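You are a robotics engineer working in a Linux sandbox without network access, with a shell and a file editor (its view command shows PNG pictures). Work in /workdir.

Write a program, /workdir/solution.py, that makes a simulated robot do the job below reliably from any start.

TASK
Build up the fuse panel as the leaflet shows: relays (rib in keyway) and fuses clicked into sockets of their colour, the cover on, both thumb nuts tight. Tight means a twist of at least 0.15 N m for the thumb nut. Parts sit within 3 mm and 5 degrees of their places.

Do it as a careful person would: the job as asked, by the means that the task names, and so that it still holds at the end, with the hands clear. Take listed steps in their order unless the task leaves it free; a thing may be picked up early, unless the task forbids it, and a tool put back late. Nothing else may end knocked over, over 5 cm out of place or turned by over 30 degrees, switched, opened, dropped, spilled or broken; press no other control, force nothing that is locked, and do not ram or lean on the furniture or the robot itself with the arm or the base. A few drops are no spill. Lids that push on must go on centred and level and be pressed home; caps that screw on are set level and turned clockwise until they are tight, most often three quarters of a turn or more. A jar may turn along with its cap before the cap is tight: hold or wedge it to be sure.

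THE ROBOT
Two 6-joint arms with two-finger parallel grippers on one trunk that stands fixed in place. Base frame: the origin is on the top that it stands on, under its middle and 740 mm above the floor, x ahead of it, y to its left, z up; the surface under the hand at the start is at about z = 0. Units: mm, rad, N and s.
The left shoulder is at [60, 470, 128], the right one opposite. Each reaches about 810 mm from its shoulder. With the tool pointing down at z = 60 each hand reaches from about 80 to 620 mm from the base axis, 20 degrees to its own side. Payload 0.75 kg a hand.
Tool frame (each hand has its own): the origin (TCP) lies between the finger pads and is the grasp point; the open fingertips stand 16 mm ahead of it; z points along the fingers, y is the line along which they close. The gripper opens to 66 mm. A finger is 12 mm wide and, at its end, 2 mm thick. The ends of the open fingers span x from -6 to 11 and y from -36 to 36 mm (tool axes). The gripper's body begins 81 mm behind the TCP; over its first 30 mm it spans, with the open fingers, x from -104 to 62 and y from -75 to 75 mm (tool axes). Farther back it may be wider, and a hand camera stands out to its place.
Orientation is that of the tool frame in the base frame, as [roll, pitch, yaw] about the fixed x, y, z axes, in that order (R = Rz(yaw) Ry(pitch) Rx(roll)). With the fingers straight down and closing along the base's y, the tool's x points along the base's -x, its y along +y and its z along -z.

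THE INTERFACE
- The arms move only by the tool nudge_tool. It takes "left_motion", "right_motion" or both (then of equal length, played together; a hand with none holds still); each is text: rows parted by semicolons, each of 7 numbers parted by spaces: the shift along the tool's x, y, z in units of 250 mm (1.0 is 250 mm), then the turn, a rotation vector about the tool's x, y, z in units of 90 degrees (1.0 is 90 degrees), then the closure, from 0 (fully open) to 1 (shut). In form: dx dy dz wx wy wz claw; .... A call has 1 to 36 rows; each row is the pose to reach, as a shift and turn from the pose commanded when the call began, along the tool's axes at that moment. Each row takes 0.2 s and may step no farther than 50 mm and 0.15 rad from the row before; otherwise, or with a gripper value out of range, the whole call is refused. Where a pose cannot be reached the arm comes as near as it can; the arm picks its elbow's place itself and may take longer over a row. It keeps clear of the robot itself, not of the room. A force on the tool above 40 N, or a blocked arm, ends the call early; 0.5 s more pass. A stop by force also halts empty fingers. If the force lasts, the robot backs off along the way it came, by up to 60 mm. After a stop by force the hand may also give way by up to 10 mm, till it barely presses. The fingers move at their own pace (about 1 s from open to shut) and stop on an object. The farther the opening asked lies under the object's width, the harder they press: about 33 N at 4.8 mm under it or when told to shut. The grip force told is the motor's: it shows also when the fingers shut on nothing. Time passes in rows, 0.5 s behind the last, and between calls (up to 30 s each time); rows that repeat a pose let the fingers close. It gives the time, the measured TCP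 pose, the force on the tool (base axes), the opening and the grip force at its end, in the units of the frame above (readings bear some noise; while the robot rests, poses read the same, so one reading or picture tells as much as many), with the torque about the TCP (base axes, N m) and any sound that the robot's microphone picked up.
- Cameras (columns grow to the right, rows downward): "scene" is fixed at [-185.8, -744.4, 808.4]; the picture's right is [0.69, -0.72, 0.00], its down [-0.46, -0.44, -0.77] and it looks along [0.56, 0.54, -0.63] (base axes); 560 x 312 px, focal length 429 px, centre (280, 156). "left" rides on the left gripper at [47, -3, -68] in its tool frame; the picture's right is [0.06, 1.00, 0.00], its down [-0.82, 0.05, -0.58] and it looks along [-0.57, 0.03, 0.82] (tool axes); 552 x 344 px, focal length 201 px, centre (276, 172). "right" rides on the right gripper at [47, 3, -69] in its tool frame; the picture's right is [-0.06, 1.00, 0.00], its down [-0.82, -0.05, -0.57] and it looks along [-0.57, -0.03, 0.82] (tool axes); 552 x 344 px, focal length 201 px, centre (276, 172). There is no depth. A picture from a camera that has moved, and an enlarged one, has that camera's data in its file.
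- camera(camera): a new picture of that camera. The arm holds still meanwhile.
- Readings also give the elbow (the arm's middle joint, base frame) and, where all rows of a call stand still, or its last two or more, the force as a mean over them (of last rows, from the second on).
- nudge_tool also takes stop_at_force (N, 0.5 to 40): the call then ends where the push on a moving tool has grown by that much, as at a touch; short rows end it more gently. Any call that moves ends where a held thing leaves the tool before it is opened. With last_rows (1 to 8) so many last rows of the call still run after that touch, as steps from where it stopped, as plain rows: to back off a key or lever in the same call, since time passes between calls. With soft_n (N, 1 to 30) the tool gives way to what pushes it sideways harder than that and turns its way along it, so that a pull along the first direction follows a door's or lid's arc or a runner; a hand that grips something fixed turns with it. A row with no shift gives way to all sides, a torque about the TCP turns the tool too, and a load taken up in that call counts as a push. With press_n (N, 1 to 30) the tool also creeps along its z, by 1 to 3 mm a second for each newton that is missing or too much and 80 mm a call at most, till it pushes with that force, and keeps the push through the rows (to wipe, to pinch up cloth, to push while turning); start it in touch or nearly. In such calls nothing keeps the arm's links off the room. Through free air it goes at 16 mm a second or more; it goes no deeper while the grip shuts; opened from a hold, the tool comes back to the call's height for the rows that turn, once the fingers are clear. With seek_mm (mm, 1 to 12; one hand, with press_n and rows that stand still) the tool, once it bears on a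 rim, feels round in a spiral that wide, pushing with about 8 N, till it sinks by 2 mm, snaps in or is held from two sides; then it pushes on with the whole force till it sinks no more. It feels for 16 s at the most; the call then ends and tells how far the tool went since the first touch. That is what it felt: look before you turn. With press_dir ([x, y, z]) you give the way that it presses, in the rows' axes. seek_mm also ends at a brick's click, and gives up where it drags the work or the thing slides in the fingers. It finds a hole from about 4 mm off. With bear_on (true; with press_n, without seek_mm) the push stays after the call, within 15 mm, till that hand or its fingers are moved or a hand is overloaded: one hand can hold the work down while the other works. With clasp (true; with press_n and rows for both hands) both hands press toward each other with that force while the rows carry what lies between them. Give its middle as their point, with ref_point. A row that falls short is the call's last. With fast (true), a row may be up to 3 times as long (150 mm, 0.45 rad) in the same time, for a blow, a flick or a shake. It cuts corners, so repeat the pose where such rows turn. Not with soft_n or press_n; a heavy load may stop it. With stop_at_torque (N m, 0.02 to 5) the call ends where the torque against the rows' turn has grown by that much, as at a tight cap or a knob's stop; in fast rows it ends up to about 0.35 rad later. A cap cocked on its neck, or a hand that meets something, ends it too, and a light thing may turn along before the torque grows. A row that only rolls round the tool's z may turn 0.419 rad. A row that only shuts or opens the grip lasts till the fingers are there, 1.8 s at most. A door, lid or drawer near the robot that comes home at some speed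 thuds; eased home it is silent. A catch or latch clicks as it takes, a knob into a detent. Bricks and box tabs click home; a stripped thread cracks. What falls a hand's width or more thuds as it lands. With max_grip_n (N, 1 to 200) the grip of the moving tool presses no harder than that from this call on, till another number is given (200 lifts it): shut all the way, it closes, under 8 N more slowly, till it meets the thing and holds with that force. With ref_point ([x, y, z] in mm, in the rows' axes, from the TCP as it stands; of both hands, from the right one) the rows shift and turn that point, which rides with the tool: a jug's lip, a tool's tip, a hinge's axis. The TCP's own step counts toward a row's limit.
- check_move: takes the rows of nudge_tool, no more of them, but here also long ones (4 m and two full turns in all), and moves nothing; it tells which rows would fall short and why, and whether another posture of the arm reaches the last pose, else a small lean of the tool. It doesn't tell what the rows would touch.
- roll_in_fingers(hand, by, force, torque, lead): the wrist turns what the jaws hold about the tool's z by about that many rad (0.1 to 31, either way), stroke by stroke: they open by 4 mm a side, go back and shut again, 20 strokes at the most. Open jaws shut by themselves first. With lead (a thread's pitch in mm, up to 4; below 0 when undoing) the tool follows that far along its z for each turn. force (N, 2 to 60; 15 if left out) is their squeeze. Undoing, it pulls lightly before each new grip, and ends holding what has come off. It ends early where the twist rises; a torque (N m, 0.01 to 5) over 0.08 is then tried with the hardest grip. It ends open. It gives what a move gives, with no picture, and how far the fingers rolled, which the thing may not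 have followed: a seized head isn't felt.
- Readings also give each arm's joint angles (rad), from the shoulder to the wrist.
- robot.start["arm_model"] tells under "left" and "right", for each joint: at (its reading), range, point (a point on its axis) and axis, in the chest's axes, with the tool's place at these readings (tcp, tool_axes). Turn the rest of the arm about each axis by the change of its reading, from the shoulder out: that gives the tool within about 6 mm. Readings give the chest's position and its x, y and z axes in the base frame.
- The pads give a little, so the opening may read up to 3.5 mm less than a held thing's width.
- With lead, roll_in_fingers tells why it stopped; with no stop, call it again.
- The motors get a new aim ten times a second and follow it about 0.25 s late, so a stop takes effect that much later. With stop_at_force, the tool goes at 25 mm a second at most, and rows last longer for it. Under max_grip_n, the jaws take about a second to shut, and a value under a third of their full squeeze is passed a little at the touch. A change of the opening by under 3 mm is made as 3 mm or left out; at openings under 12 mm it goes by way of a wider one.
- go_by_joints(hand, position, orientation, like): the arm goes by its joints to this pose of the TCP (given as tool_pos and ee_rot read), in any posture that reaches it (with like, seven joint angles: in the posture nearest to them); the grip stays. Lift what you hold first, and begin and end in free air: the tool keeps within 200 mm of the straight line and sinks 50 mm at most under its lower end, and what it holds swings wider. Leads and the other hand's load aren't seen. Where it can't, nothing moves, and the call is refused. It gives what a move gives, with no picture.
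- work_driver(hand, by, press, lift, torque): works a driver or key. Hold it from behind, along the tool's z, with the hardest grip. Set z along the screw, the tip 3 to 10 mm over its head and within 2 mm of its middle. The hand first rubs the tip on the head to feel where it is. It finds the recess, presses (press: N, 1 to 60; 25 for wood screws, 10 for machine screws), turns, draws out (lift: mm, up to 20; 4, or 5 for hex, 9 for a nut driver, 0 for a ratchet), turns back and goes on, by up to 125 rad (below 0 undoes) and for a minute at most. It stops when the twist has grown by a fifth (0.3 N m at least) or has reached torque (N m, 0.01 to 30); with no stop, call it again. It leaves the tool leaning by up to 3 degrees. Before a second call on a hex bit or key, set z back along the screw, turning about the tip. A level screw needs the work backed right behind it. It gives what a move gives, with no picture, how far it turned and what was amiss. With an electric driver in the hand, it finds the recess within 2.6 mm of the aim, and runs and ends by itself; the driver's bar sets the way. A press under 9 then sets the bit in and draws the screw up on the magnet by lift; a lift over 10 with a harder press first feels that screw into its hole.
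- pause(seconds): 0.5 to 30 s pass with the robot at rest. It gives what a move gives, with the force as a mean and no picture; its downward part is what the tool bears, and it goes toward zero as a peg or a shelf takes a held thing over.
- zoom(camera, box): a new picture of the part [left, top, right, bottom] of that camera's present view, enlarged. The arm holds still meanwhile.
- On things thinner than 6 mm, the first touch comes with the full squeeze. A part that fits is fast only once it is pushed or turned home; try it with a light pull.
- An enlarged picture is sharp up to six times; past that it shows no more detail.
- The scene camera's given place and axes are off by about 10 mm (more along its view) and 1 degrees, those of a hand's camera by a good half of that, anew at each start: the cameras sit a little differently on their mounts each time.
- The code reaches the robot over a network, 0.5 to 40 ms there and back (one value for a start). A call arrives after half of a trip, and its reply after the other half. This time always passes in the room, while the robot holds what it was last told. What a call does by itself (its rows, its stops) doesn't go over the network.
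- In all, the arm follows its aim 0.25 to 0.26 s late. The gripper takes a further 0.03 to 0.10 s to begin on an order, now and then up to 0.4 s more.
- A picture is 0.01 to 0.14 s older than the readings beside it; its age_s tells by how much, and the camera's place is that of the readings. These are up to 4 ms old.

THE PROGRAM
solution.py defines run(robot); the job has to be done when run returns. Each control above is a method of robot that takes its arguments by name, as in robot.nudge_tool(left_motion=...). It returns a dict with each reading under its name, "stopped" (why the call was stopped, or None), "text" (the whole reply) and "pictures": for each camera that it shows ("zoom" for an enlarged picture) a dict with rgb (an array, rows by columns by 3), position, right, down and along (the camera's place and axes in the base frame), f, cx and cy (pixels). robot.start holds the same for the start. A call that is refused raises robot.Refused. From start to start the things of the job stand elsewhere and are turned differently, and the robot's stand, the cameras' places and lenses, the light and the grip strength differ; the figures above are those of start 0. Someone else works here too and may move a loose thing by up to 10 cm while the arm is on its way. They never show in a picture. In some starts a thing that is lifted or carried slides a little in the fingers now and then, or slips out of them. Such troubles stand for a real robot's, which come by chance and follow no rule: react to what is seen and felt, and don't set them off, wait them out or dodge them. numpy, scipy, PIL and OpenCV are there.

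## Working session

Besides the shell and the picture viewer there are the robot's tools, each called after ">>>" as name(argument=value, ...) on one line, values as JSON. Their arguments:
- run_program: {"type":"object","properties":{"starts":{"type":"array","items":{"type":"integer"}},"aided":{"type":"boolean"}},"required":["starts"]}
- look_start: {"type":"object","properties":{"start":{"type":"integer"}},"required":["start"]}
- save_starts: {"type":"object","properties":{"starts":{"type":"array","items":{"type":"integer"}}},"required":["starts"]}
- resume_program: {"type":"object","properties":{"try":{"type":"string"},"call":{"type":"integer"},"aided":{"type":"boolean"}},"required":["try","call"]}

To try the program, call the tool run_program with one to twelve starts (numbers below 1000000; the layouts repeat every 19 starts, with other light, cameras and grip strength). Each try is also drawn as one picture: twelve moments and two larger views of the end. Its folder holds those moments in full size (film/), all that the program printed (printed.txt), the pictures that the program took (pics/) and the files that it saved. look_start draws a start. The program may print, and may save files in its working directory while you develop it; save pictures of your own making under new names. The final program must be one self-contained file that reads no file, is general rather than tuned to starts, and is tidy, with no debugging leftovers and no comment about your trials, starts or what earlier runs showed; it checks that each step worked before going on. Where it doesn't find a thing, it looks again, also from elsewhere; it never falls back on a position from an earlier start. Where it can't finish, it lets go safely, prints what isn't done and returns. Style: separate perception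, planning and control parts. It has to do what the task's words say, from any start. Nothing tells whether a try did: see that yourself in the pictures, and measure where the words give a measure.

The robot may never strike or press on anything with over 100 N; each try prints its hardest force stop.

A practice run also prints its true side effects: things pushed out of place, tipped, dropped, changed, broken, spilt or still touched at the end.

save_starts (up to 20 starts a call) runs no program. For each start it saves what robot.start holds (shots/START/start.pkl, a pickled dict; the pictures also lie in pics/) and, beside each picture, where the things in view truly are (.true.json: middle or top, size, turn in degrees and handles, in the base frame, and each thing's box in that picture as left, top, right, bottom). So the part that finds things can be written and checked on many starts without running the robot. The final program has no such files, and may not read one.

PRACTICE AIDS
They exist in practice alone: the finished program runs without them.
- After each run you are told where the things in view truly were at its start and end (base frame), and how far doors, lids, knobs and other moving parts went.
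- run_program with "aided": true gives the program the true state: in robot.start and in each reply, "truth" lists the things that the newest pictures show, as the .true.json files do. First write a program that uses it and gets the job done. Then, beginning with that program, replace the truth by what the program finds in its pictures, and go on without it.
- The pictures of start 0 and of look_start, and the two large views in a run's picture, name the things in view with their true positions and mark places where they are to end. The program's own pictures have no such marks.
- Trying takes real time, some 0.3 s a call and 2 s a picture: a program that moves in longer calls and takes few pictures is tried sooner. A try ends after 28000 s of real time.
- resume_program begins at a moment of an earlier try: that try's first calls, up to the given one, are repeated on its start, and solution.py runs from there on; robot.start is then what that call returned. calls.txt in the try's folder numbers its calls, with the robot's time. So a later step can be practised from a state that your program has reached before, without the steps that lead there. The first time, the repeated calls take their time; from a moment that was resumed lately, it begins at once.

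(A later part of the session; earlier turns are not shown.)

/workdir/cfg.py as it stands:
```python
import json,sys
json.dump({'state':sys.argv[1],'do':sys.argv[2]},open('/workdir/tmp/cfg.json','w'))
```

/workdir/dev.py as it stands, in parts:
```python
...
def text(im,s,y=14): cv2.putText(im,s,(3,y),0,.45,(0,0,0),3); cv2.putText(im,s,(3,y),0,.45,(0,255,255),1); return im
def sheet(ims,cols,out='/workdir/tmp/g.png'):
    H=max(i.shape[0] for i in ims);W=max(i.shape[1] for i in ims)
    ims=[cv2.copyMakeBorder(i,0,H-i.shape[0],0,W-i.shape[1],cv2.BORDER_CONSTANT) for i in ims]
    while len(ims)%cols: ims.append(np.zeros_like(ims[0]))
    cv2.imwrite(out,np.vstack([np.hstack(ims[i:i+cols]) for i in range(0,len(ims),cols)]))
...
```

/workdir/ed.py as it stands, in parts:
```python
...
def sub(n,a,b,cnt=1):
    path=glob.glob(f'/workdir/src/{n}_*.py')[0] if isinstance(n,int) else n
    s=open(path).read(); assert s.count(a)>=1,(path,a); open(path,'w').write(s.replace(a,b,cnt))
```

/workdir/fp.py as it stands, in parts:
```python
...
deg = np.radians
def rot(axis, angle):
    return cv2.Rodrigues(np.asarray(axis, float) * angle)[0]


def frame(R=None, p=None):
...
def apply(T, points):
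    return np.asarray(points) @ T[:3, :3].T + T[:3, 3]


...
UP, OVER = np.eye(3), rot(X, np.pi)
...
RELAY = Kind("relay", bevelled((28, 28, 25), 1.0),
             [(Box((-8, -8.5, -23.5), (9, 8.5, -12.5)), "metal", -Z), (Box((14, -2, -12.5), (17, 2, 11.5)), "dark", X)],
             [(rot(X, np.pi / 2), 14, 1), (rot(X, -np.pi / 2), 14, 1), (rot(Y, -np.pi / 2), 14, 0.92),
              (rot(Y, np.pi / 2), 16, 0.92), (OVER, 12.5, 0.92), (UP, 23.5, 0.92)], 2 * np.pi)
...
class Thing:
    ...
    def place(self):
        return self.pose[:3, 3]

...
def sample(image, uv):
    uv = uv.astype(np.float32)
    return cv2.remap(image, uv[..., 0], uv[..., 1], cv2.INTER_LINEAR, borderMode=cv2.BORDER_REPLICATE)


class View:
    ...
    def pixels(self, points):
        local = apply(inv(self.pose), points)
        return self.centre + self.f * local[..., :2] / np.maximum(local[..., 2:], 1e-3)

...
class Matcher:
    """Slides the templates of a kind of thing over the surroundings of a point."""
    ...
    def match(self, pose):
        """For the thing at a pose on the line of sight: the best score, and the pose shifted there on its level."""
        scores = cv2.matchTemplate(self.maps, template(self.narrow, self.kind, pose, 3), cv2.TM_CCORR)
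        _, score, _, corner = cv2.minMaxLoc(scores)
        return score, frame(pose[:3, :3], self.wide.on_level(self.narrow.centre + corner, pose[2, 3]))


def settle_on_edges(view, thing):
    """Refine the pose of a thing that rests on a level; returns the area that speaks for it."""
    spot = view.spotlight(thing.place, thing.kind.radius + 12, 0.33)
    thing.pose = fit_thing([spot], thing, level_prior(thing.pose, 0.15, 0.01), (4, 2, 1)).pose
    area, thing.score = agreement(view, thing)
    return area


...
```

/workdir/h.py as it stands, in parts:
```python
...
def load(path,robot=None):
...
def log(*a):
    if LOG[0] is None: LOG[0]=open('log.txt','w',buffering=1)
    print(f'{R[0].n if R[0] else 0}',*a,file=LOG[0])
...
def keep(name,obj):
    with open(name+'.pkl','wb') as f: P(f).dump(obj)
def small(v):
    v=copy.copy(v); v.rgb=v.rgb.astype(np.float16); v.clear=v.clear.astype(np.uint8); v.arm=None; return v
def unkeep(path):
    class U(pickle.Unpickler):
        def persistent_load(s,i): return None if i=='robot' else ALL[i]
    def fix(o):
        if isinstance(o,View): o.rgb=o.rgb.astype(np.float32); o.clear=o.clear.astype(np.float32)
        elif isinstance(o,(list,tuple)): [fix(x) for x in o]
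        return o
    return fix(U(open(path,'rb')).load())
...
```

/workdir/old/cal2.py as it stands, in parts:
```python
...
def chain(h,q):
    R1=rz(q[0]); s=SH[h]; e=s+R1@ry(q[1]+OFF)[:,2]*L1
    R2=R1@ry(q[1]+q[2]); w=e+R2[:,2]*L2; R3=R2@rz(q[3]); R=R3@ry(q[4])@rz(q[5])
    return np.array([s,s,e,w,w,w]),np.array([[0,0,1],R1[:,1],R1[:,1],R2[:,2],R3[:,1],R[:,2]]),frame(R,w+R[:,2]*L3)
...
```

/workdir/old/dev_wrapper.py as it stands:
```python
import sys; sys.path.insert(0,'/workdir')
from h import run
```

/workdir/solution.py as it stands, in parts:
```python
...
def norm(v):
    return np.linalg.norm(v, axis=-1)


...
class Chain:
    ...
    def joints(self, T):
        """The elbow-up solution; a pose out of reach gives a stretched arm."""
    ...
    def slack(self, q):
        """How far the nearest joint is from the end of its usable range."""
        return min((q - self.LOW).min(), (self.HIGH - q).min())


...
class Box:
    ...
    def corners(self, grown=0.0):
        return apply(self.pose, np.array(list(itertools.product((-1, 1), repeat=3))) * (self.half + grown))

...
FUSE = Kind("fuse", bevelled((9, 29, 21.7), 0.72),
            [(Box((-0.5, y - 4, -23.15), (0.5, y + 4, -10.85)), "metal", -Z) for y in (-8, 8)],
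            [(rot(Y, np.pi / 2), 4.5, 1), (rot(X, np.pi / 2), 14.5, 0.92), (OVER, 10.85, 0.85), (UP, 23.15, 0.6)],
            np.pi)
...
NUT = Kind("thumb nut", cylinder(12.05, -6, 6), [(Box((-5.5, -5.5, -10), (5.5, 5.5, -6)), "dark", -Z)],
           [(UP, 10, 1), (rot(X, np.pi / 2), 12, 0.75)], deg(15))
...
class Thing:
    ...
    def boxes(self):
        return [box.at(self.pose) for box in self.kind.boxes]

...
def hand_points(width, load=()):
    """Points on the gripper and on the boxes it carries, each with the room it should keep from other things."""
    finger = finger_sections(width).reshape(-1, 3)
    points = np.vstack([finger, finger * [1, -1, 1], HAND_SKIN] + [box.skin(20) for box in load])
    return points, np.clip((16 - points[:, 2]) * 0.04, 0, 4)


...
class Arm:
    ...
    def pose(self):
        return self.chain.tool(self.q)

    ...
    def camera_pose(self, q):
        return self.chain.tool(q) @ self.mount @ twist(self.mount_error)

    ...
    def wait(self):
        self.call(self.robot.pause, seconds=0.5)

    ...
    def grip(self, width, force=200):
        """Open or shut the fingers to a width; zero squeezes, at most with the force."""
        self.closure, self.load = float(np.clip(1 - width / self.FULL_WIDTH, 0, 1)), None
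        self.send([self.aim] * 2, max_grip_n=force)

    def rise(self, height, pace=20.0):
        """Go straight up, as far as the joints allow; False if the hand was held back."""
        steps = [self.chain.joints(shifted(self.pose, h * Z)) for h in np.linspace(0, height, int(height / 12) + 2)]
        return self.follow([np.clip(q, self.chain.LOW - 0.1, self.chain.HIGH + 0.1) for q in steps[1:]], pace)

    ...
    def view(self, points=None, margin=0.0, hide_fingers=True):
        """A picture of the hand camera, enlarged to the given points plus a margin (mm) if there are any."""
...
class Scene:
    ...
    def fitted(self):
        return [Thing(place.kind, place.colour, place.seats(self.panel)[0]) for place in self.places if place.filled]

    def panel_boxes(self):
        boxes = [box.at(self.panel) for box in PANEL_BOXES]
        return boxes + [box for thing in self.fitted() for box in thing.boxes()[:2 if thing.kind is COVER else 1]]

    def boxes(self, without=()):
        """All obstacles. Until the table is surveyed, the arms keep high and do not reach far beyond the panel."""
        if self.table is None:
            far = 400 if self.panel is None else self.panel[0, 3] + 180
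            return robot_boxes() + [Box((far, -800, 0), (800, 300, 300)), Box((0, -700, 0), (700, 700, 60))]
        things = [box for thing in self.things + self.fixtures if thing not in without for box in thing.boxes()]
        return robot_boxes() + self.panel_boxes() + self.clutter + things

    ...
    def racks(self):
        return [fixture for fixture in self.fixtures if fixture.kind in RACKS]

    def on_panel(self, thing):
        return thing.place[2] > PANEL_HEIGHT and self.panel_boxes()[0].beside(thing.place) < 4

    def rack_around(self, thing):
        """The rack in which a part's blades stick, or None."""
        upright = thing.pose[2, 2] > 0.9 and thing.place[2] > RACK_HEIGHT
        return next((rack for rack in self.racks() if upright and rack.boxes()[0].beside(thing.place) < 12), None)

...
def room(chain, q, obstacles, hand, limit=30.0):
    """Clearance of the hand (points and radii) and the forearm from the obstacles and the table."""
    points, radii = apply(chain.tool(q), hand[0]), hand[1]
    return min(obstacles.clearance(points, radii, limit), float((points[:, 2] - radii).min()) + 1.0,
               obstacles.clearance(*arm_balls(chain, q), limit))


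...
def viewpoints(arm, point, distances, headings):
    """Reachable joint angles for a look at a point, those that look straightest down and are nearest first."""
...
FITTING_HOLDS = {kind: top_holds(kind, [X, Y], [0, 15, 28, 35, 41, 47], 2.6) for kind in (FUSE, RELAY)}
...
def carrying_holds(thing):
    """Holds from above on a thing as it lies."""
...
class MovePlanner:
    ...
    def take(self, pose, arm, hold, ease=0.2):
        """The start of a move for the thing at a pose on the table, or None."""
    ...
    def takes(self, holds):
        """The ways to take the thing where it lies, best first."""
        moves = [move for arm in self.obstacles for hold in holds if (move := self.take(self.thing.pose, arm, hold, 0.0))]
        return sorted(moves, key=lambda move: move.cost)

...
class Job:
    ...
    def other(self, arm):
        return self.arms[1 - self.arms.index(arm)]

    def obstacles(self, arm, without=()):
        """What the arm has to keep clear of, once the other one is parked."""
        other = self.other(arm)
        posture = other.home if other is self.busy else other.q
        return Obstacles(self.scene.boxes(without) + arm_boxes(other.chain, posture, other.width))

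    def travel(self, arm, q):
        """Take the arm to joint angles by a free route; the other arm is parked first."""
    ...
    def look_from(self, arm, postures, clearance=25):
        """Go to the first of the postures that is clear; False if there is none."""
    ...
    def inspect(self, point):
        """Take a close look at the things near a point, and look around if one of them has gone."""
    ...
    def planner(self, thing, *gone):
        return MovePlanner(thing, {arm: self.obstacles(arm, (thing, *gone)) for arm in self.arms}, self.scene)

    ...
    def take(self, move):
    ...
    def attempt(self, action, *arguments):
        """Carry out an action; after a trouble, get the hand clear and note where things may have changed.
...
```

View /workdir/tmp/a1.png

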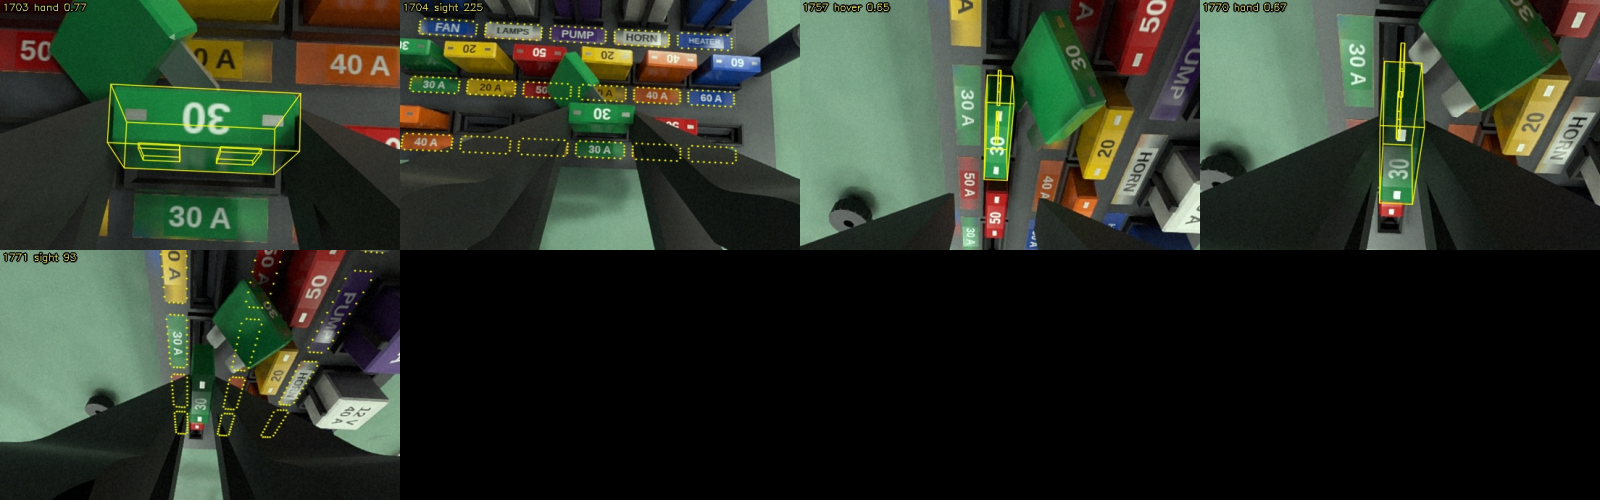

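```bash
cd /workdir; ls shots | head; python3 - <<'E'
import json,glob
f=sorted(glob.glob('shots/1/pics/*.true.json')+glob.glob('shots/1/*.true.json'))
print(f)
d=json.load(open(f[-1])); print(json.dumps(d)[:1800])
E
cat dev.py; cat build.py ed.py
```

```text
0
1
10
11
12
13
14
15
16
17
['shots/1/pics/000_left.true.json', 'shots/1/pics/000_right.true.json', 'shots/1/pics/000_scene.true.json']
{"time_s": 0.0, "things": [{"name": "panel cover", "centre": [386.0, -464.0, 29.0], "size": [280.0, 158.0, 57.0], "yaw": 64.0, "tilt": 0, "foot_top_z": [0.0, 57.0], "box": [367, 110, 475, 206]}, {"name": "blue relay", "centre": [546.0, 242.0, 14.0], "size": [28.0, 31.0, 36.0], "yaw": 168.0, "tilt": 90, "foot_top_z": [0.0, 28.0]}, {"name": "white relay", "centre": [167.0, 38.0, 14.0], "size": [28.0, 31.0, 36.0], "yaw": -95.0, "tilt": 90, "foot_top_z": [0.0, 28.0], "box": [212, 190, 227, 202]}, {"name": "purple relay", "centre": [157.0, 273.0, 14.0], "size": [28.0, 31.0, 36.0], "yaw": 84.0, "tilt": 90, "foot_top_z": [0.0, 28.0], "box": [129, 175, 145, 188]}, {"name": "white relay", "centre": [428.0, 44.0, 14.0], "size": [28.0, 31.0, 36.0], "yaw": -164.0, "tilt": 90, "foot_top_z": [0.0, 28.0], "box": [235, 103, 248, 118]}, {"name": "blue relay", "centre": [213.0, 362.0, 14.0], "size": [28.0, 31.0, 36.0], "yaw": 36.0, "tilt": 90, "foot_top_z": [0.0, 28.0], "box": [107, 150, 123, 165]}, {"name": "green blade fuse", "centre": [272.0, 401.0, 5.0], "size": [29.0, 9.0, 34.0], "yaw": -25.0, "tilt": 90, "foot_top_z": [0.0, 9.0], "box": [103, 129, 118, 143]}, {"name": "yellow blade fuse", "centre": [96.0, -115.0, 5.0], "size": [29.0, 9.0, 34.0], "yaw": -100.0, "tilt": 90, "foot_top_z": [0.0, 9.0], "box": [261, 228, 275, 243]}, {"name": "red blade fuse", "centre": [398.0, 124.0, 5.0], "size": [29.0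, 9.0, 34.0], "yaw": -2.0, "tilt": 90, "foot_top_z": [0.0, 9.0]}, {"name": "yellow blade fuse", "centre": [138.0, -60.0, 5.0], "size": [29.0, 9.0, 34.0], "yaw": -41.0, "tilt": 90, "foot_top_z": [0.0, 9.0], "box": [245, 208, 260, 224]}, {"name": "orange blade fuse", "centre": [457.0, 135.0, 5.0], "size": [29.0, 9.0, 34.0], "yaw": 31.0, "tilt": 90, "foot_top_z": [0.0, 9.0]}, {"name": "blue b
from fp import *
import json,glob,pickle,sys,os,time
np.set_printoptions(suppress=True,linewidth=200,precision=2,legacy='1.25')
def pic(path):
    d=json.load(open(path[:-4]+'.json')); d['rgb']=cv2.imread(path)[:,:,::-1]; return d
def bgr(view,scale=1,gamma=1):
    im=(255*np.clip(view.rgb[:,:,::-1].astype(np.float32)/255,0,1)**gamma).astype(np.uint8)
    return cv2.resize(im,None,fx=scale,fy=scale,interpolation=cv2.INTER_CUBIC if scale>1 else cv2.INTER_AREA)
def dots(im,view,P,col=(0,255,255),r=1):
    s=im.shape[1]/view.size[0]
    for u in (view.pixels(np.atleast_2d(P))+.5)*s-.5:
        if abs(u).max()<5000: cv2.circle(im,tuple(int(v*16) for v in u),int(16*r),col,-1,cv2.LINE_AA,4)
    return im
def wire(im,view,box,col=(0,255,255)):
    s=im.shape[1]/view.size[0]; C=box.corners()
    if view.depth(C).min()<5: return im
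    u=(((view.pixels(C)+.5)*s-.5)*16).astype(int)
    for i in range(8):
        for b in (1,2,4):
            if not i&b: cv2.line(im,tuple(map(int,u[i])),tuple(map(int,u[i|b])),col,1,cv2.LINE_AA,4)
    return im
def text(im,s,y=14): cv2.putText(im,s,(3,y),0,.45,(0,0,0),3); cv2.putText(im,s,(3,y),0,.45,(0,255,255),1); return im
def sheet(ims,cols,out='/workdir/tmp/g.png'):
    H=max(i.shape[0] for i in ims);W=max(i.shape[1] for i in ims)
    ims=[cv2.copyMakeBorder(i,0,H-i.shape[0],0,W-i.shape[1],cv2.BORDER_CONSTANT) for i in ims]
    while len(ims)%cols: ims.append(np.zeros_like(ims[0]))
    cv2.imwrite(out,np.vstack([np.hstack(ims[i:i+cols]) for i in range(0,len(ims),cols)]))
def data(run,s):
    d=pickle.load(open(f'/workdir/runs/{run:03d}_start{s}/data.pkl','rb'))
    for v in [v for vs in d['survey'] for v in vs]+[v for t,vs in d['close'] for v in vs]: v.rgb=v.rgb.astype(np.float32); v.clear=getattr(v,'clear',np.ones(v.rgb.shape[:2],np.float32))
    return d
def loadlog(d):
    out=[]
    with open(d+'/log.pkl','rb') as f:
        while True:
            try: out.append(pickle.load(f))
            except EOFError: return out
def mosaic(views,xr,yr,z=0,s=1,grid=50,T=np.eye(4),gamma=1):
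    x=np.arange(xr[1],xr[0],-1/s); y=np.arange(yr[1],yr[0],-1/s)
    P=apply(T,np.stack(np.broadcast_arrays(x[:,None],y[None,:],z),-1)); out=np.zeros(P.shape,np.float32); best=np.full(P.shape[:2],1e9)
    for v in views:
        uv=v.pixels(P); d=norm(P[...,:2]-v.eye[:2])/v.eye[2]
        ok=v.holds(uv)&(v.depth(P)>10)&(d<best)
        if hasattr(v,'tool'):
            m=np.zeros(v.rgb.shape[:2],np.uint8); F=finger_sections(v.width)
            for sg in (1,-1): cv2.fillConvexPoly(m,cv2.convexHull(v.pixels(apply(v.tool,F[:11].reshape(-1,3)*[1,sg,1])).astype(np.int32)),1)
            ok&=sample(cv2.dilate(m,np.ones((9,9))),uv)==0
        out[ok]=sample(v.rgb,uv)[ok]; best[ok]=d[ok]
    im=(255*np.clip(out/255,0,1)**gamma).astype(np.uint8)[:,:,::-1].copy()
    for t in range(int(np.ceil(xr[0]/grid))*grid,int(xr[1]),grid):
        u=min(int(round((xr[1]-t)*s)),len(x)-1); im[u,::5]=(0,255,255); cv2.putText(im,str(t),(2,u+4),0,.35,(0,255,255))
    for t in range(int(np.ceil(yr[0]/grid))*grid,int(yr[1]),grid):
        u=min(int(round((yr[1]-t)*s)),len(y)-1); im[::5,u]=(0,255,255); cv2.putText(im,str(t),(u-10,10),0,.35,(0,255,255))
    return im

def show(view,thing,size=40,cell=.35,label=''):
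    sp=view.spotlight(thing.place,size,cell); im=bgr(sp)
    for b in thing.boxes(): wire(im,sp,b)
    return text(im,label)
def centre(th):
    C=np.vstack([b.corners() for b in th.kind.boxes]); return apply(th.pose,(C.min(0)+C.max(0))/2)
def save_state(job,name,**kw):
    r=job.robot; job.robot=None
    for a in job.arms: a.robot=None
    pickle.dump((job,kw),open(f'/workdir/tmp/state_{name}.pkl','wb')); job.robot=r
    for a in job.arms: a.robot=r
    print('STATE',name,'t',max(a.reading['time_s'] for a in job.arms))
def load_state(robot,name):
    job,kw=pickle.load(open(f'/workdir/tmp/state_{name}.pkl','rb')); job.robot=robot
    for a in job.arms: a.robot=robot
    for v in kw.get('views',[]): v.rgb=v.rgb.astype(np.float32); v.clear=v.clear.astype(np.float32)
    for t in job.scene.things+job.scene.sockets: t.kind=KINDS[t.kind.name]
    return job,kw
def dump(name,im): cv2.imwrite(name+'.png',im)
def asview(job,path,side,width=66):
    p=pic(path); arm=job.arms[side=='right']
    read=arm.chain.joints(camera_frame(p)@inv(arm.mount))
    v=View(p,arm.camera_pose(read+arm.offsets),arm.gains); v.read,v.tool,v.width=read,arm.chain.tool(read+arm.offsets),width
    return v
import glob
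open('/workdir/fp.py','w').write(''.join(open(f).read() for f in sorted(glob.glob('/workdir/src/[0-9]*.py'))))
import glob
def sub(n,a,b,cnt=1):
    path=glob.glob(f'/workdir/src/{n}_*.py')[0] if isinstance(n,int) else n
    s=open(path).read(); assert s.count(a)>=1,(path,a); open(path,'w').write(s.replace(a,b,cnt))
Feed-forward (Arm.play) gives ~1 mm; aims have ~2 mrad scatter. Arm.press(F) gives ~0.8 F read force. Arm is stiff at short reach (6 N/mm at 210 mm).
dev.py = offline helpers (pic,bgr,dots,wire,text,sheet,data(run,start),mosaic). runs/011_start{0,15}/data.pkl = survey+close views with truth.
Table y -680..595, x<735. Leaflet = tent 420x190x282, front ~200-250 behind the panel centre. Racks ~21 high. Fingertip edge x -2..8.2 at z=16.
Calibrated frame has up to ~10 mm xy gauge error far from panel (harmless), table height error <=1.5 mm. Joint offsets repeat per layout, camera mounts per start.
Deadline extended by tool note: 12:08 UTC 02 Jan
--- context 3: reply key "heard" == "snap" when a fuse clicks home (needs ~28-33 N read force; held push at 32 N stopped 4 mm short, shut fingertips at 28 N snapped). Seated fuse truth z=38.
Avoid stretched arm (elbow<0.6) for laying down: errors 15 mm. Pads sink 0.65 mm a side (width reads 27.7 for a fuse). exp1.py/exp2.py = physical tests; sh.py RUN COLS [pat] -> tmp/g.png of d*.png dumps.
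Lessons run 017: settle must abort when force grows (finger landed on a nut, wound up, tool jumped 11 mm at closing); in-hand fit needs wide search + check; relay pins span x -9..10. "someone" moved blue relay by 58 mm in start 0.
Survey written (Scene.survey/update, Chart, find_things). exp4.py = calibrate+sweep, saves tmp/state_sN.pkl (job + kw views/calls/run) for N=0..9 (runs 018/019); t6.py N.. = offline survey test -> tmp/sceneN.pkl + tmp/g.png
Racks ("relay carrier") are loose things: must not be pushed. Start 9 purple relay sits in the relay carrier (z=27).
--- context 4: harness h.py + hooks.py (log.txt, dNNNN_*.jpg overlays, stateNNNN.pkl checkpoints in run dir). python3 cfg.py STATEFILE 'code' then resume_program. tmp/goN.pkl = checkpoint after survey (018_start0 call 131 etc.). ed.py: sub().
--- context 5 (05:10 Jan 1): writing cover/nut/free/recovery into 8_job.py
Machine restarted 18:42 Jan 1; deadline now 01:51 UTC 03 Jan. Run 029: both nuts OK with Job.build
```

```bash
cd /workdir; cp fp.py old/fp_ctx11_start.py; cp -r src old/src_ctx11_start
cat > t39.py <<'E'
from h import *
ims=[]
for run,n in (('048_start190',845),('048_start190',793),('048_start190',735),('048_start192',439),('048_start192',448),('048_start192',430)):
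    v,t=unkeep(f'runs/{run}/hov{n:04d}.pkl')
    best=None
    for yaw in deg(np.arange(0,360,10)):
        s,p=Matcher(v,t.place,t.colour,RELAY,16).match(frame(rot(Z,yaw)@OVER,[*t.place[:2],12.5]))
        th=Thing(RELAY,t.colour,p); a=settle_on_edges(v,th)
        if best is None or a>best[0]: best=a,th
    th=best[1]; print(th.place,th.score)
    for z in (-12.5,-23.5):
        st=np.arange(-20,20,.1); G=np.stack(np.meshgrid(st,st,[z],indexing='ij'),-1)[:,:,0]
        im=np.clip(sample(v.rgb,v.pixels(apply(th.pose,G)))[:,:,::-1],0,255).astype(np.uint8).copy()
        for k in range(0,400,50): im[k,::4]=(0,255,255); im[::4,k]=(0,255,255)
        ims.append(text(im,f'{n} z{z}'))
sheet(ims,4)
E
python3 t39.py
```

```text
[ 130.12 -178.67   12.47] 0.17725742
[ 127.84 -140.52   12.47] 0.118398674
[184.    30.25  12.51] 0.29679966
[432.12 247.47  12.49] 0.23869428
[432.48 246.98  12.48] 0.44490328
[432.43 247.67  12.47] 0.27778232
```

View /workdir/tmp/g.png

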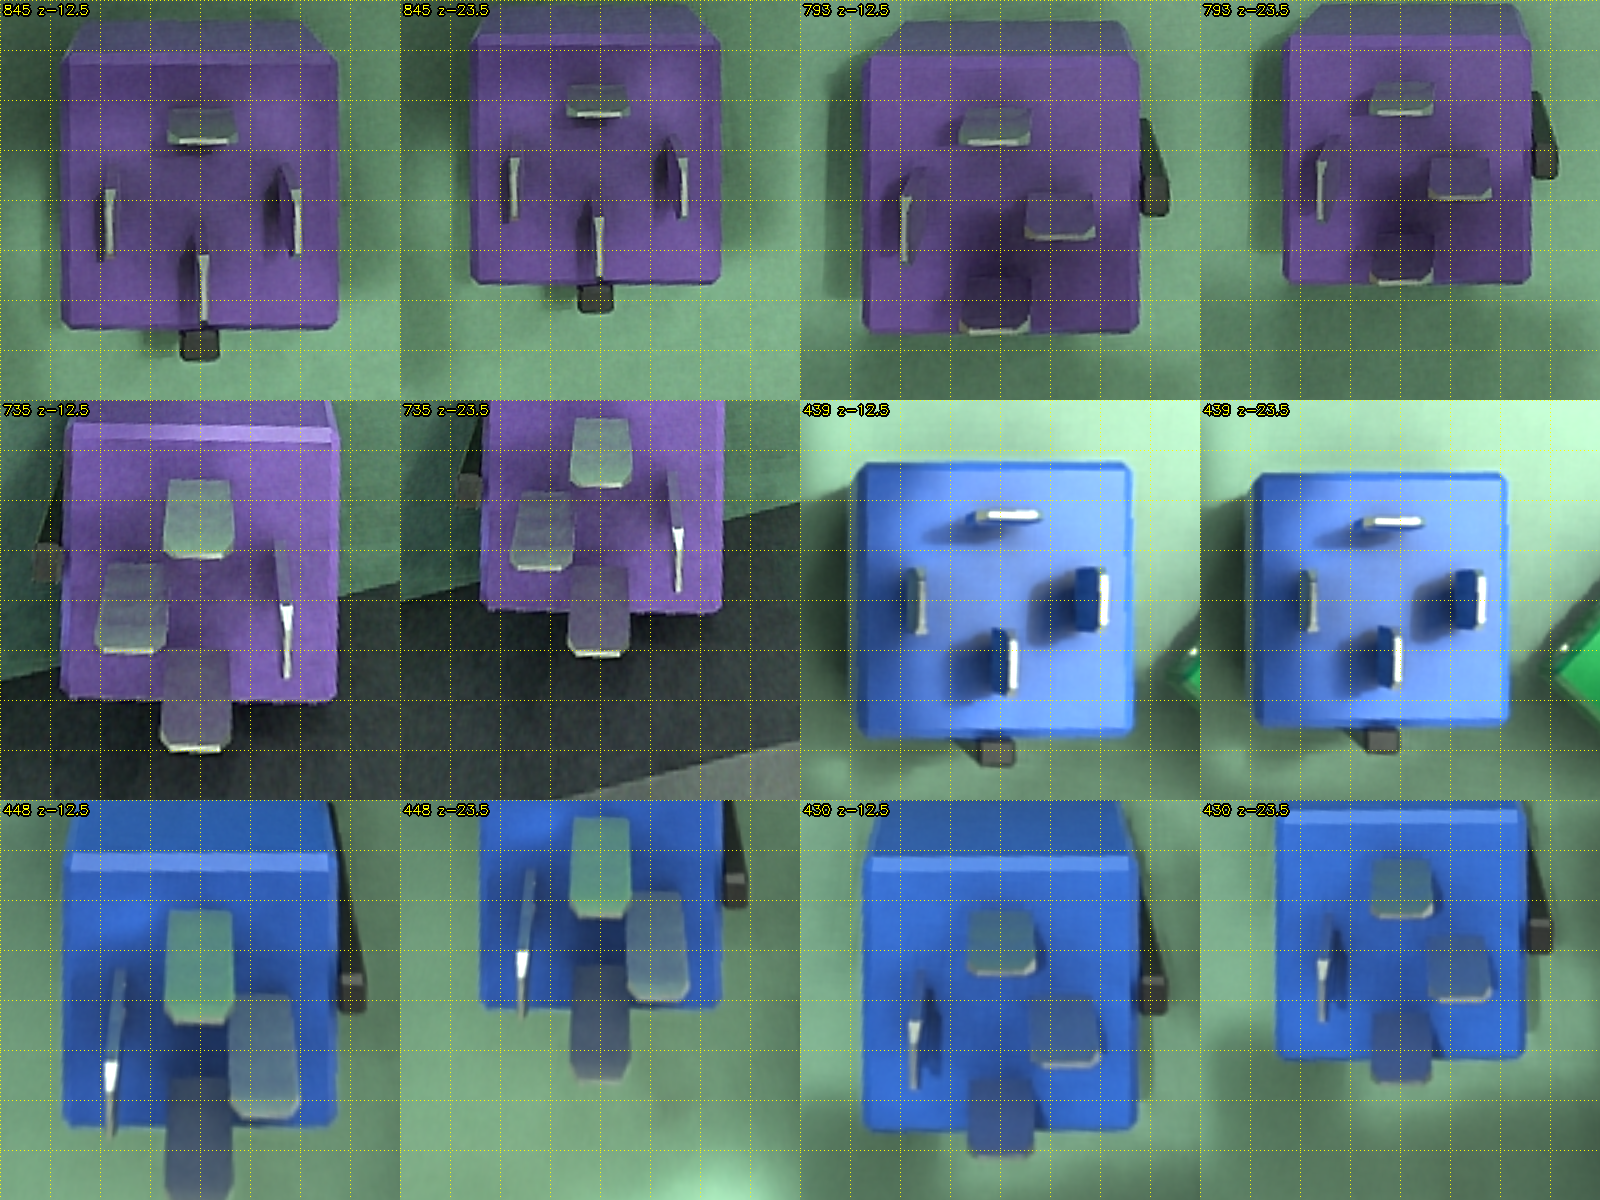

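```bash
cd /workdir; PYTHONPATH=. python3 - <<'E'
from ed import sub
sub(6,'''def arm_boxes(chain, q, width):''','''def most_varied(postures, features, count):
    """The first of the postures, and those whose features differ most from the ones chosen before."""
    features, chosen = np.array(features), [0]
    while len(chosen) < min(count, len(postures)):
        chosen.append(np.argmax(norm(features[:, None] - features[chosen]).min(1)))
    return [postures[k] for k in chosen if postures]


def all_round(arm, point, obstacles):
    """Postures for looks at a point from above and from several sides."""
    postures, eyes = [], []
    for q in viewpoints(arm, point, [210], deg(np.arange(0, 360, 60))):
        eye = arm.camera_pose(q)[:3, 3] - point
        if eye[2] > 0.84 * norm(eye) and room(arm.chain, q, obstacles, arm.hand) >= 25:
            postures.append(q)
            eyes.append(eye)
    return most_varied(postures, eyes, 5)


def arm_boxes(chain, q, width):''')
sub(6,'''            found.append((q * [2, 2, 2, 1, 1.5, 0.6], q))
    chosen = found[:1]
    while 0 < len(chosen) < min(count, len(found)):
        chosen.append(max(found, key=lambda one: min(norm(one[0] - other[0]) for other in chosen)))
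    return [q for _, q in sorted(chosen, key=lambda one: one[0][5])]''','''            found.append(q)
    return sorted(most_varied(found, [q * [2, 2, 2, 1, 1.5, 0.6] for q in found], count), key=lambda q: q[5])''')
E
python3 build.py
cat > odd.py <<'E'
"""Dev only: drop parts on the panel, racks and cover, and keep views from all round."""
from h import *
import h
def capture(job,robot,point,tag,info):
    sc=job.scene
    for arm in sorted(job.arms,key=lambda arm: norm(arm.chain.shoulder-point)-120*(arm is job.busy)):
        qs=all_round(arm,point,job.obstacles(arm))
        if len(qs)>=3: break
    views=[]; truth=[]
    for q in qs:
        job.look_from(arm,[q]); views.append(arm.view(point,85)); truth+=robot.truth
    keep(f'odd{robot.n:04d}',([small(v) for v in views],sc,point,info,truth)); log('ODD',tag,point.round(),[(v.eye-point).round() for v in views])
def drop(job,robot,thing,target,g):
    sc=job.scene
    if not thing.checked:
        p=thing.place; job.inspect(p); thing=min((t for t in sc.things if t.kind is thing.kind and t.colour==thing.colour),key=lambda t:norm(t.place-p))
    for move in job.planner(thing).takes(carrying_holds(thing) if thing.kind is not NUT else FITTING_HOLDS[NUT]):
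        arm=move.arm; R0=(thing.pose@move.hold.tool)[:3,:3]
        for _ in range(40):
            T=frame(rot(Z,g.uniform(-3,3))@rot(X,g.uniform(-.4,.4))@rot(Y,g.uniform(-.5,.5))@R0,target); q=arm.chain.joints(T)
            if arm.chain.slack(q)>.1 and room(arm.chain,q,job.obstacles(arm),hand_points(50))>12: break
        else: continue
        break
    else: return
    job.take(move); job.travel(arm,q); arm.grip(50); arm.wait(); arm.rise(40)
    v=arm.view(); name=('blade fuse' if thing.kind is FUSE else thing.kind.name)
    near=[np.array(t['centre']) for t in robot.truth if name in t['name'] and (thing.kind is NUT or thing.colour in t['name']) and t['tilt']!=0 or thing.kind is NUT and 'nut' in t['name']]
    p=min(near,key=lambda c:norm((c-target)[:2]),default=target)
    if norm((p-target)[:2])>130: p=target
    capture(job,robot,np.r_[p[:2]+g.uniform(-25,25,2),35],str(thing),(thing.colour,thing.kind,p))
def go(job,robot,seed,fit,cover):
    g=np.random.default_rng(seed); sc=job.scene
    parts=[p for p in sc.places[:17] if p.colour!='white']; chosen=[parts[i] for i in g.permutation(len(parts))[:fit]]
    def do(places):
        for _ in range(40):
            if all(p.fast for p in places): break
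            job.attempt(job.advance,places)
    do(chosen)
    def pick(kind,colour=None):
        c=[t for t in sc.things if t.kind is kind and colour in(None,t.colour) and not sc.on_panel(t) and not sc.rack_around(t)]
        return c[g.integers(len(c))] if c else None
    def onto(box,t,spread=.8):
        if t is None: return
        target=apply(box.pose,box.half*[spread,spread,0]*g.uniform(-1,1,3)); target[2]=box.corners()[:,2].max()+g.uniform(55,85)
        sc.steps0=None; job.attempt(drop,job,robot,t,target,g); job.doubts.clear()
        if job.busy and job.busy.load: job.attempt(job.put_away,job.busy)
    sc.missing=None; del sc.missing
    job.look_around=lambda p:None; del job.look_around
    Job.look_around=lambda job,p:None
    for r in sc.racks(): onto(r.boxes()[0],pick(RELAY,'white'),.5)
    if cover:
        do([sc.places[17]]); top=sc.fitted()[-1].boxes()[1]
        for k in (NUT,NUT,FUSE,FUSE,RELAY): onto(top,pick(k),.6)
    else:
        for k in (FUSE,RELAY,FUSE,FUSE,NUT,RELAY,FUSE,FUSE,NUT): onto(sc.panel_boxes()[0],pick(k))
E
cp old/dev_wrapper.py solution.py
python3 cfg.py '' 'import odd; s=int(os.getcwd().split("start")[-1]); odd.go(job,robot,s,5,s%2)'
```

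```text
(no output)
```

>>> run_program(starts=[200,201,202,203], aided=true)

```text
start 200: the program ran to its end; ended at 1263 s after 937 calls; force stops 0; side effects: none; picture: runs/049_start200/film.png
truly, at the start (base frame, mm): panel cover middle [409.0, -497.0, 29.0], turned 27.0 degrees; blue relay middle [82.0, -38.0, 14.0], turned -110.0 degrees; white relay middle [272.0, 355.0, 14.0], turned -65.0 degrees; purple relay middle [81.0, 203.0, 14.0], turned -61.0 degrees; white relay middle [116.0, 334.0, 14.0], turned -176.0 degrees; blue relay middle [368.0, 177.0, 14.0], turned -88.0 degrees; green blade fuse middle [495.0, 219.0, 5.0], turned 20.0 degrees; yellow blade fuse middle [44.0, -100.0, 5.0], turned -55.0 degrees; red blade fuse middle [77.0, 114.0, 5.0], turned 123.0 degrees; yellow blade fuse middle [352.0, 121.0, 5.0], turned -75.0 degrees; orange blade fuse middle [365.0, -54.0, 5.0], turned 63.0 degrees; orange blade fuse middle [441.0, 169.0, 5.0], turned -178.0 degrees; blue blade fuse middle [427.0, 356.0, 5.0], turned 6.0 degrees; yellow blade fuse middle [86.0, 49.0, 5.0], turned 37.0 degrees; green blade fuse middle [126.0, 276.0, 5.0], turned 69.0 degrees; red blade fuse middle [341.0, 6.0, 5.0], turned 123.0 degrees
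truly, at the end (base frame, mm): panel cover middle [409.0, -497.0, 29.0], turned 27.0 degrees; blue relay middle [176.0, 71.0, 16.0], turned -168.0 degrees; white relay middle [203.0, 170.0, 34.0], turned 62.0 degrees; purple relay middle [264.0, -100.0, 41.0], turned -90.0 degrees; white relay middle [246.0, 291.0, 36.0], turned 118.0 degrees; blue relay middle [136.0, 56.0, 16.0], turned 40.0 degrees; green blade fuse middle [176.0, -119.0, 39.0], turned 90.0 degrees; yellow blade fuse middle [265.0, -166.0, 44.0], turned 137.0 degrees; red blade fuse middle [214.0, -82.0, 39.0], turned 90.0 degrees; yellow blade fuse middle [352.0, 121.0, 5.0], turned -75.0 degrees; orange blade fuse middle [260.0, -140.0, 47.0], turned -128.0 degrees; orange blade fuse middle [441.0, 169.0, 5.0], turned -178.0 degrees; blue blade fuse middle [176.0, -45.0, 38.0], turned -90.0 degrees; yellow blade fuse middle [242.0, -57.0, 42.0], turned 175.0 degrees; green blade fuse middle [126.0, 276.0, 5.0], turned 69.0 degrees; red blade fuse middle [176.0, -156.0, 39.0], turned -90.0 degrees
calls 937 sim 1263 wall 868 in calls 782 pics 173

start 201: the program ran to its end; ended at 993 s after 764 calls; force stops 0; side effects: none; picture: runs/049_start201/film.png
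truly, at the start (base frame, mm): panel cover middle [359.0, -451.0, 29.0], turned -12.0 degrees; blue relay middle [404.0, 386.0, 14.0], turned -79.0 degrees; white relay middle [181.0, 417.0, 14.0], turned 45.0 degrees; purple relay middle [608.0, 263.0, 14.0], turned -45.0 degrees; white relay middle [69.0, 254.0, 14.0], turned -71.0 degrees; blue relay middle [397.0, 107.0, 14.0], turned -24.0 degrees; green blade fuse middle [98.0, 31.0, 5.0], turned 171.0 degrees; yellow blade fuse middle [257.0, 107.0, 10.0], turned -4.0 degrees; red blade fuse middle [397.0, 40.0, 5.0], turned -32.0 degrees; yellow blade fuse middle [377.0, 457.0, 5.0], turned 171.0 degrees; orange blade fuse middle [81.0, 152.0, 5.0], turned -128.0 degrees; blue blade fuse middle [332.0, 103.0, 5.0], turned -179.0 degrees; orange blade fuse middle [458.0, 127.0, 5.0], turned -133.0 degrees; blue blade fuse middle [160.0, 17.0, 5.0], turned -85.0 degrees; yellow blade fuse middle [463.0, 265.0, 5.0], turned -170.0 degrees; green blade fuse middle [182.0, 143.0, 5.0], turned -16.0 degrees
truly, at the end (base frame, mm): panel cover middle [274.0, -51.0, 59.0], turned 90.0 degrees; blue relay middle [314.0, -139.0, 42.0], turned -90.0 degrees; purple relay middle [232.0, 1.0, 83.0], turned 166.0 degrees; white relay middle [192.0, 444.0, 14.0], turned 80.0 degrees; blue relay middle [397.0, 107.0, 14.0], turned -24.0 degrees; green blade fuse middle [226.0, -69.0, 38.0], turned 90.0 degrees; yellow blade fuse middle [257.0, 107.0, 10.0], turned -4.0 degrees; red blade fuse middle [226.0, -106.0, 39.0], turned 90.0 degrees; yellow blade fuse middle [226.0, -32.0, 38.0], turned 90.0 degrees; orange blade fuse middle [226.0, 42.0, 39.0], turned 90.0 degrees; blue blade fuse middle [332.0, 103.0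, 5.0], turned -179.0 degrees; orange blade fuse middle [458.0, 127.0, 5.0], turned -133.0 degrees; blue blade fuse middle [160.0, 17.0, 5.0], turned -85.0 degrees; yellow blade fuse middle [230.0, -100.0, 74.0], turned 45.0 degrees; green blade fuse middle [241.0, -34.0, 74.0], turned -107.0 degrees; red blade fuse middle [532.0, 160.0, 5.0], turned -125.0 degrees
Trouble: the dark thumb nut does not lie as expected.
calls 764 sim 992 wall 665 in calls 581 pics 137

start 202: the program ran to its end; ended at 1249 s after 891 calls; force stops 0; side effects: none; picture: runs/049_start202/film.png
truly, at the start (base frame, mm): panel cover middle [285.0, -404.0, 29.0], turned 87.0 degrees; blue relay middle [52.0, 214.0, 14.0], turned -152.0 degrees; white relay middle [100.0, 128.0, 14.0], turned -49.0 degrees; purple relay middle [334.0, 433.0, 14.0], turned -41.0 degrees; white relay middle [338.0, 373.0, 14.0], turned 141.0 degrees; blue relay middle [422.0, 228.0, 14.0], turned 153.0 degrees; green blade fuse middle [399.0, 4.0, 5.0], turned 6.0 degrees; yellow blade fuse middle [164.0, 132.0, 5.0], turned -154.0 degrees; red blade fuse middle [426.0, 164.0, 5.0], turned 26.0 degrees; yellow blade fuse middle [132.0, 221.0, 5.0], turned -104.0 degrees; orange blade fuse middle [534.0, 262.0, 5.0], turned 50.0 degrees; blue blade fuse middle [404.0, 446.0, 5.0], turned 114.0 degrees; orange blade fuse middle [385.0, -121.0, 5.0], turned 176.0 degrees; blue blade fuse middle [102.0, 11.0, 5.0], turned 50.0 degrees; yellow blade fuse middle [605.0, 264.0, 5.0], turned -87.0 degrees; green blade fuse middle [194.0, 424.0, 5.0], turned -37.0 degrees
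truly, at the end (base frame, mm): panel cover middle [285.0, -404.0, 29.0], turned 87.0 degrees; blue relay middle [276.0, -80.0, 54.0], turned -95.0 degrees; white relay middle [352.0, 187.0, 36.0], turned 55.0 degrees; purple relay middle [334.0, 433.0, 14.0], turned -41.0 degrees; white relay middle [300.0, 318.0, 34.0], turned -43.0 degrees; blue relay middle [314.0, -139.0, 41.0], turned -90.0 degrees; green blade fuse middle [291.0, -1.0, 39.0], turned -93.0 degrees; yellow blade fuse middle [303.0, 68.0, 42.0], turned 54.0 degrees; red blade fuse middle [226.0, -105.0, 39.0], turned 90.0 degrees; yellow blade fuse middle [264.0, 6.0, 39.0], turned 90.0 degrees; orange blade fuse middle [534.0, 262.0, 5.0], turned 50.0 degrees; blue blade fuse middle [264.0, -143.0, 39.0], turned 90.0 degrees; orange blade fuse middle [385.0, -121.0, 5.0], turned 176.0 degrees; blue blade fuse middle [257.0, -107.0, 44.0], turned 90.0 degrees; yellow blade fuse middle [605.0, 264.0, 5.0], turned -87.0 degrees; green blade fuse middle [221.0, -166.0, 39.0], turned 8.0 degrees
calls 891 sim 1249 wall 860 in calls 756 pics 164

start 203: the program ran to its end; ended at 1073 s after 811 calls; force stops 0; side effects: none; picture: runs/049_start203/film.png
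truly, at the start (base frame, mm): panel cover middle [447.0, -463.0, 29.0], turned -134.0 degrees; blue relay middle [216.0, 420.0, 14.0], turned -36.0 degrees; white relay middle [411.0, 21.0, 14.0], turned -145.0 degrees; purple relay middle [366.0, 399.0, 14.0], turned -78.0 degrees; white relay middle [455.0, 408.0, 14.0], turned 146.0 degrees; blue relay middle [48.0, 166.0, 14.0], turned 170.0 degrees; green blade fuse middle [14.0, 262.0, 5.0], turned 60.0 degrees; yellow blade fuse middle [133.0, 147.0, 5.0], turned -157.0 degrees; red blade fuse middle [288.0, 128.0, 5.0], turned -1.0 degrees; yellow blade fuse middle [355.0, 286.0, 5.0], turned -87.0 degrees; orange blade fuse middle [522.0, 361.0, 5.0], turned 11.0 degrees; blue blade fuse middle [339.0, 107.0, 5.0], turned 101.0 degrees; orange blade fuse middle [292.0, 369.0, 5.0], turned 171.0 degrees; blue blade fuse middle [127.0, -45.0, 5.0], turned 124.0 degrees; yellow blade fuse middle [481.0, 229.0, 5.0], turned 32.0 degrees; green blade fuse middle [407.0, 268.0, 5.0], turned 136.0 degrees
truly, at the end (base frame, mm): panel cover middle [275.0, -51.0, 59.0], turned -90.0 degrees; blue relay middle [242.0, -85.0, 83.0], turned 13.0 degrees; white relay middle [274.0, 282.0, 25.0], turned -47.0 degrees; purple relay middle [314.0, -51.0, 42.0], turned -90.0 degrees; white relay middle [237.0, 103.0, 16.0], turned 82.0 degrees; blue relay middle [314.0, -139.0, 42.0], turned -90.0 degrees; green blade fuse middle [264.0, 42.0, 39.0], turned 90.0 degrees; yellow blade fuse middle [133.0, 147.0, 5.0], turned -157.0 degrees; red blade fuse middle [264.0, -32.0, 39.0], turned 90.0 degrees; yellow blade fuse middle [355.0, 286.0, 5.0], turned -87.0 degrees; orange blade fuse middle [283.0, -139.0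, 74.0], turned -84.0 degrees; blue blade fuse middle [339.0, 107.0, 5.0], turned 101.0 degrees; orange blade fuse middle [226.0, 43.0, 39.0], turned 90.0 degrees; blue blade fuse middle [204.0, -55.0, 74.0], turned -116.0 degrees; yellow blade fuse middle [481.0, 229.0, 5.0], turned 32.0 degrees; green blade fuse middle [407.0, 268.0, 5.0], turned 136.0 degrees
calls 811 sim 1073 wall 720 in calls 640 pics 146
```

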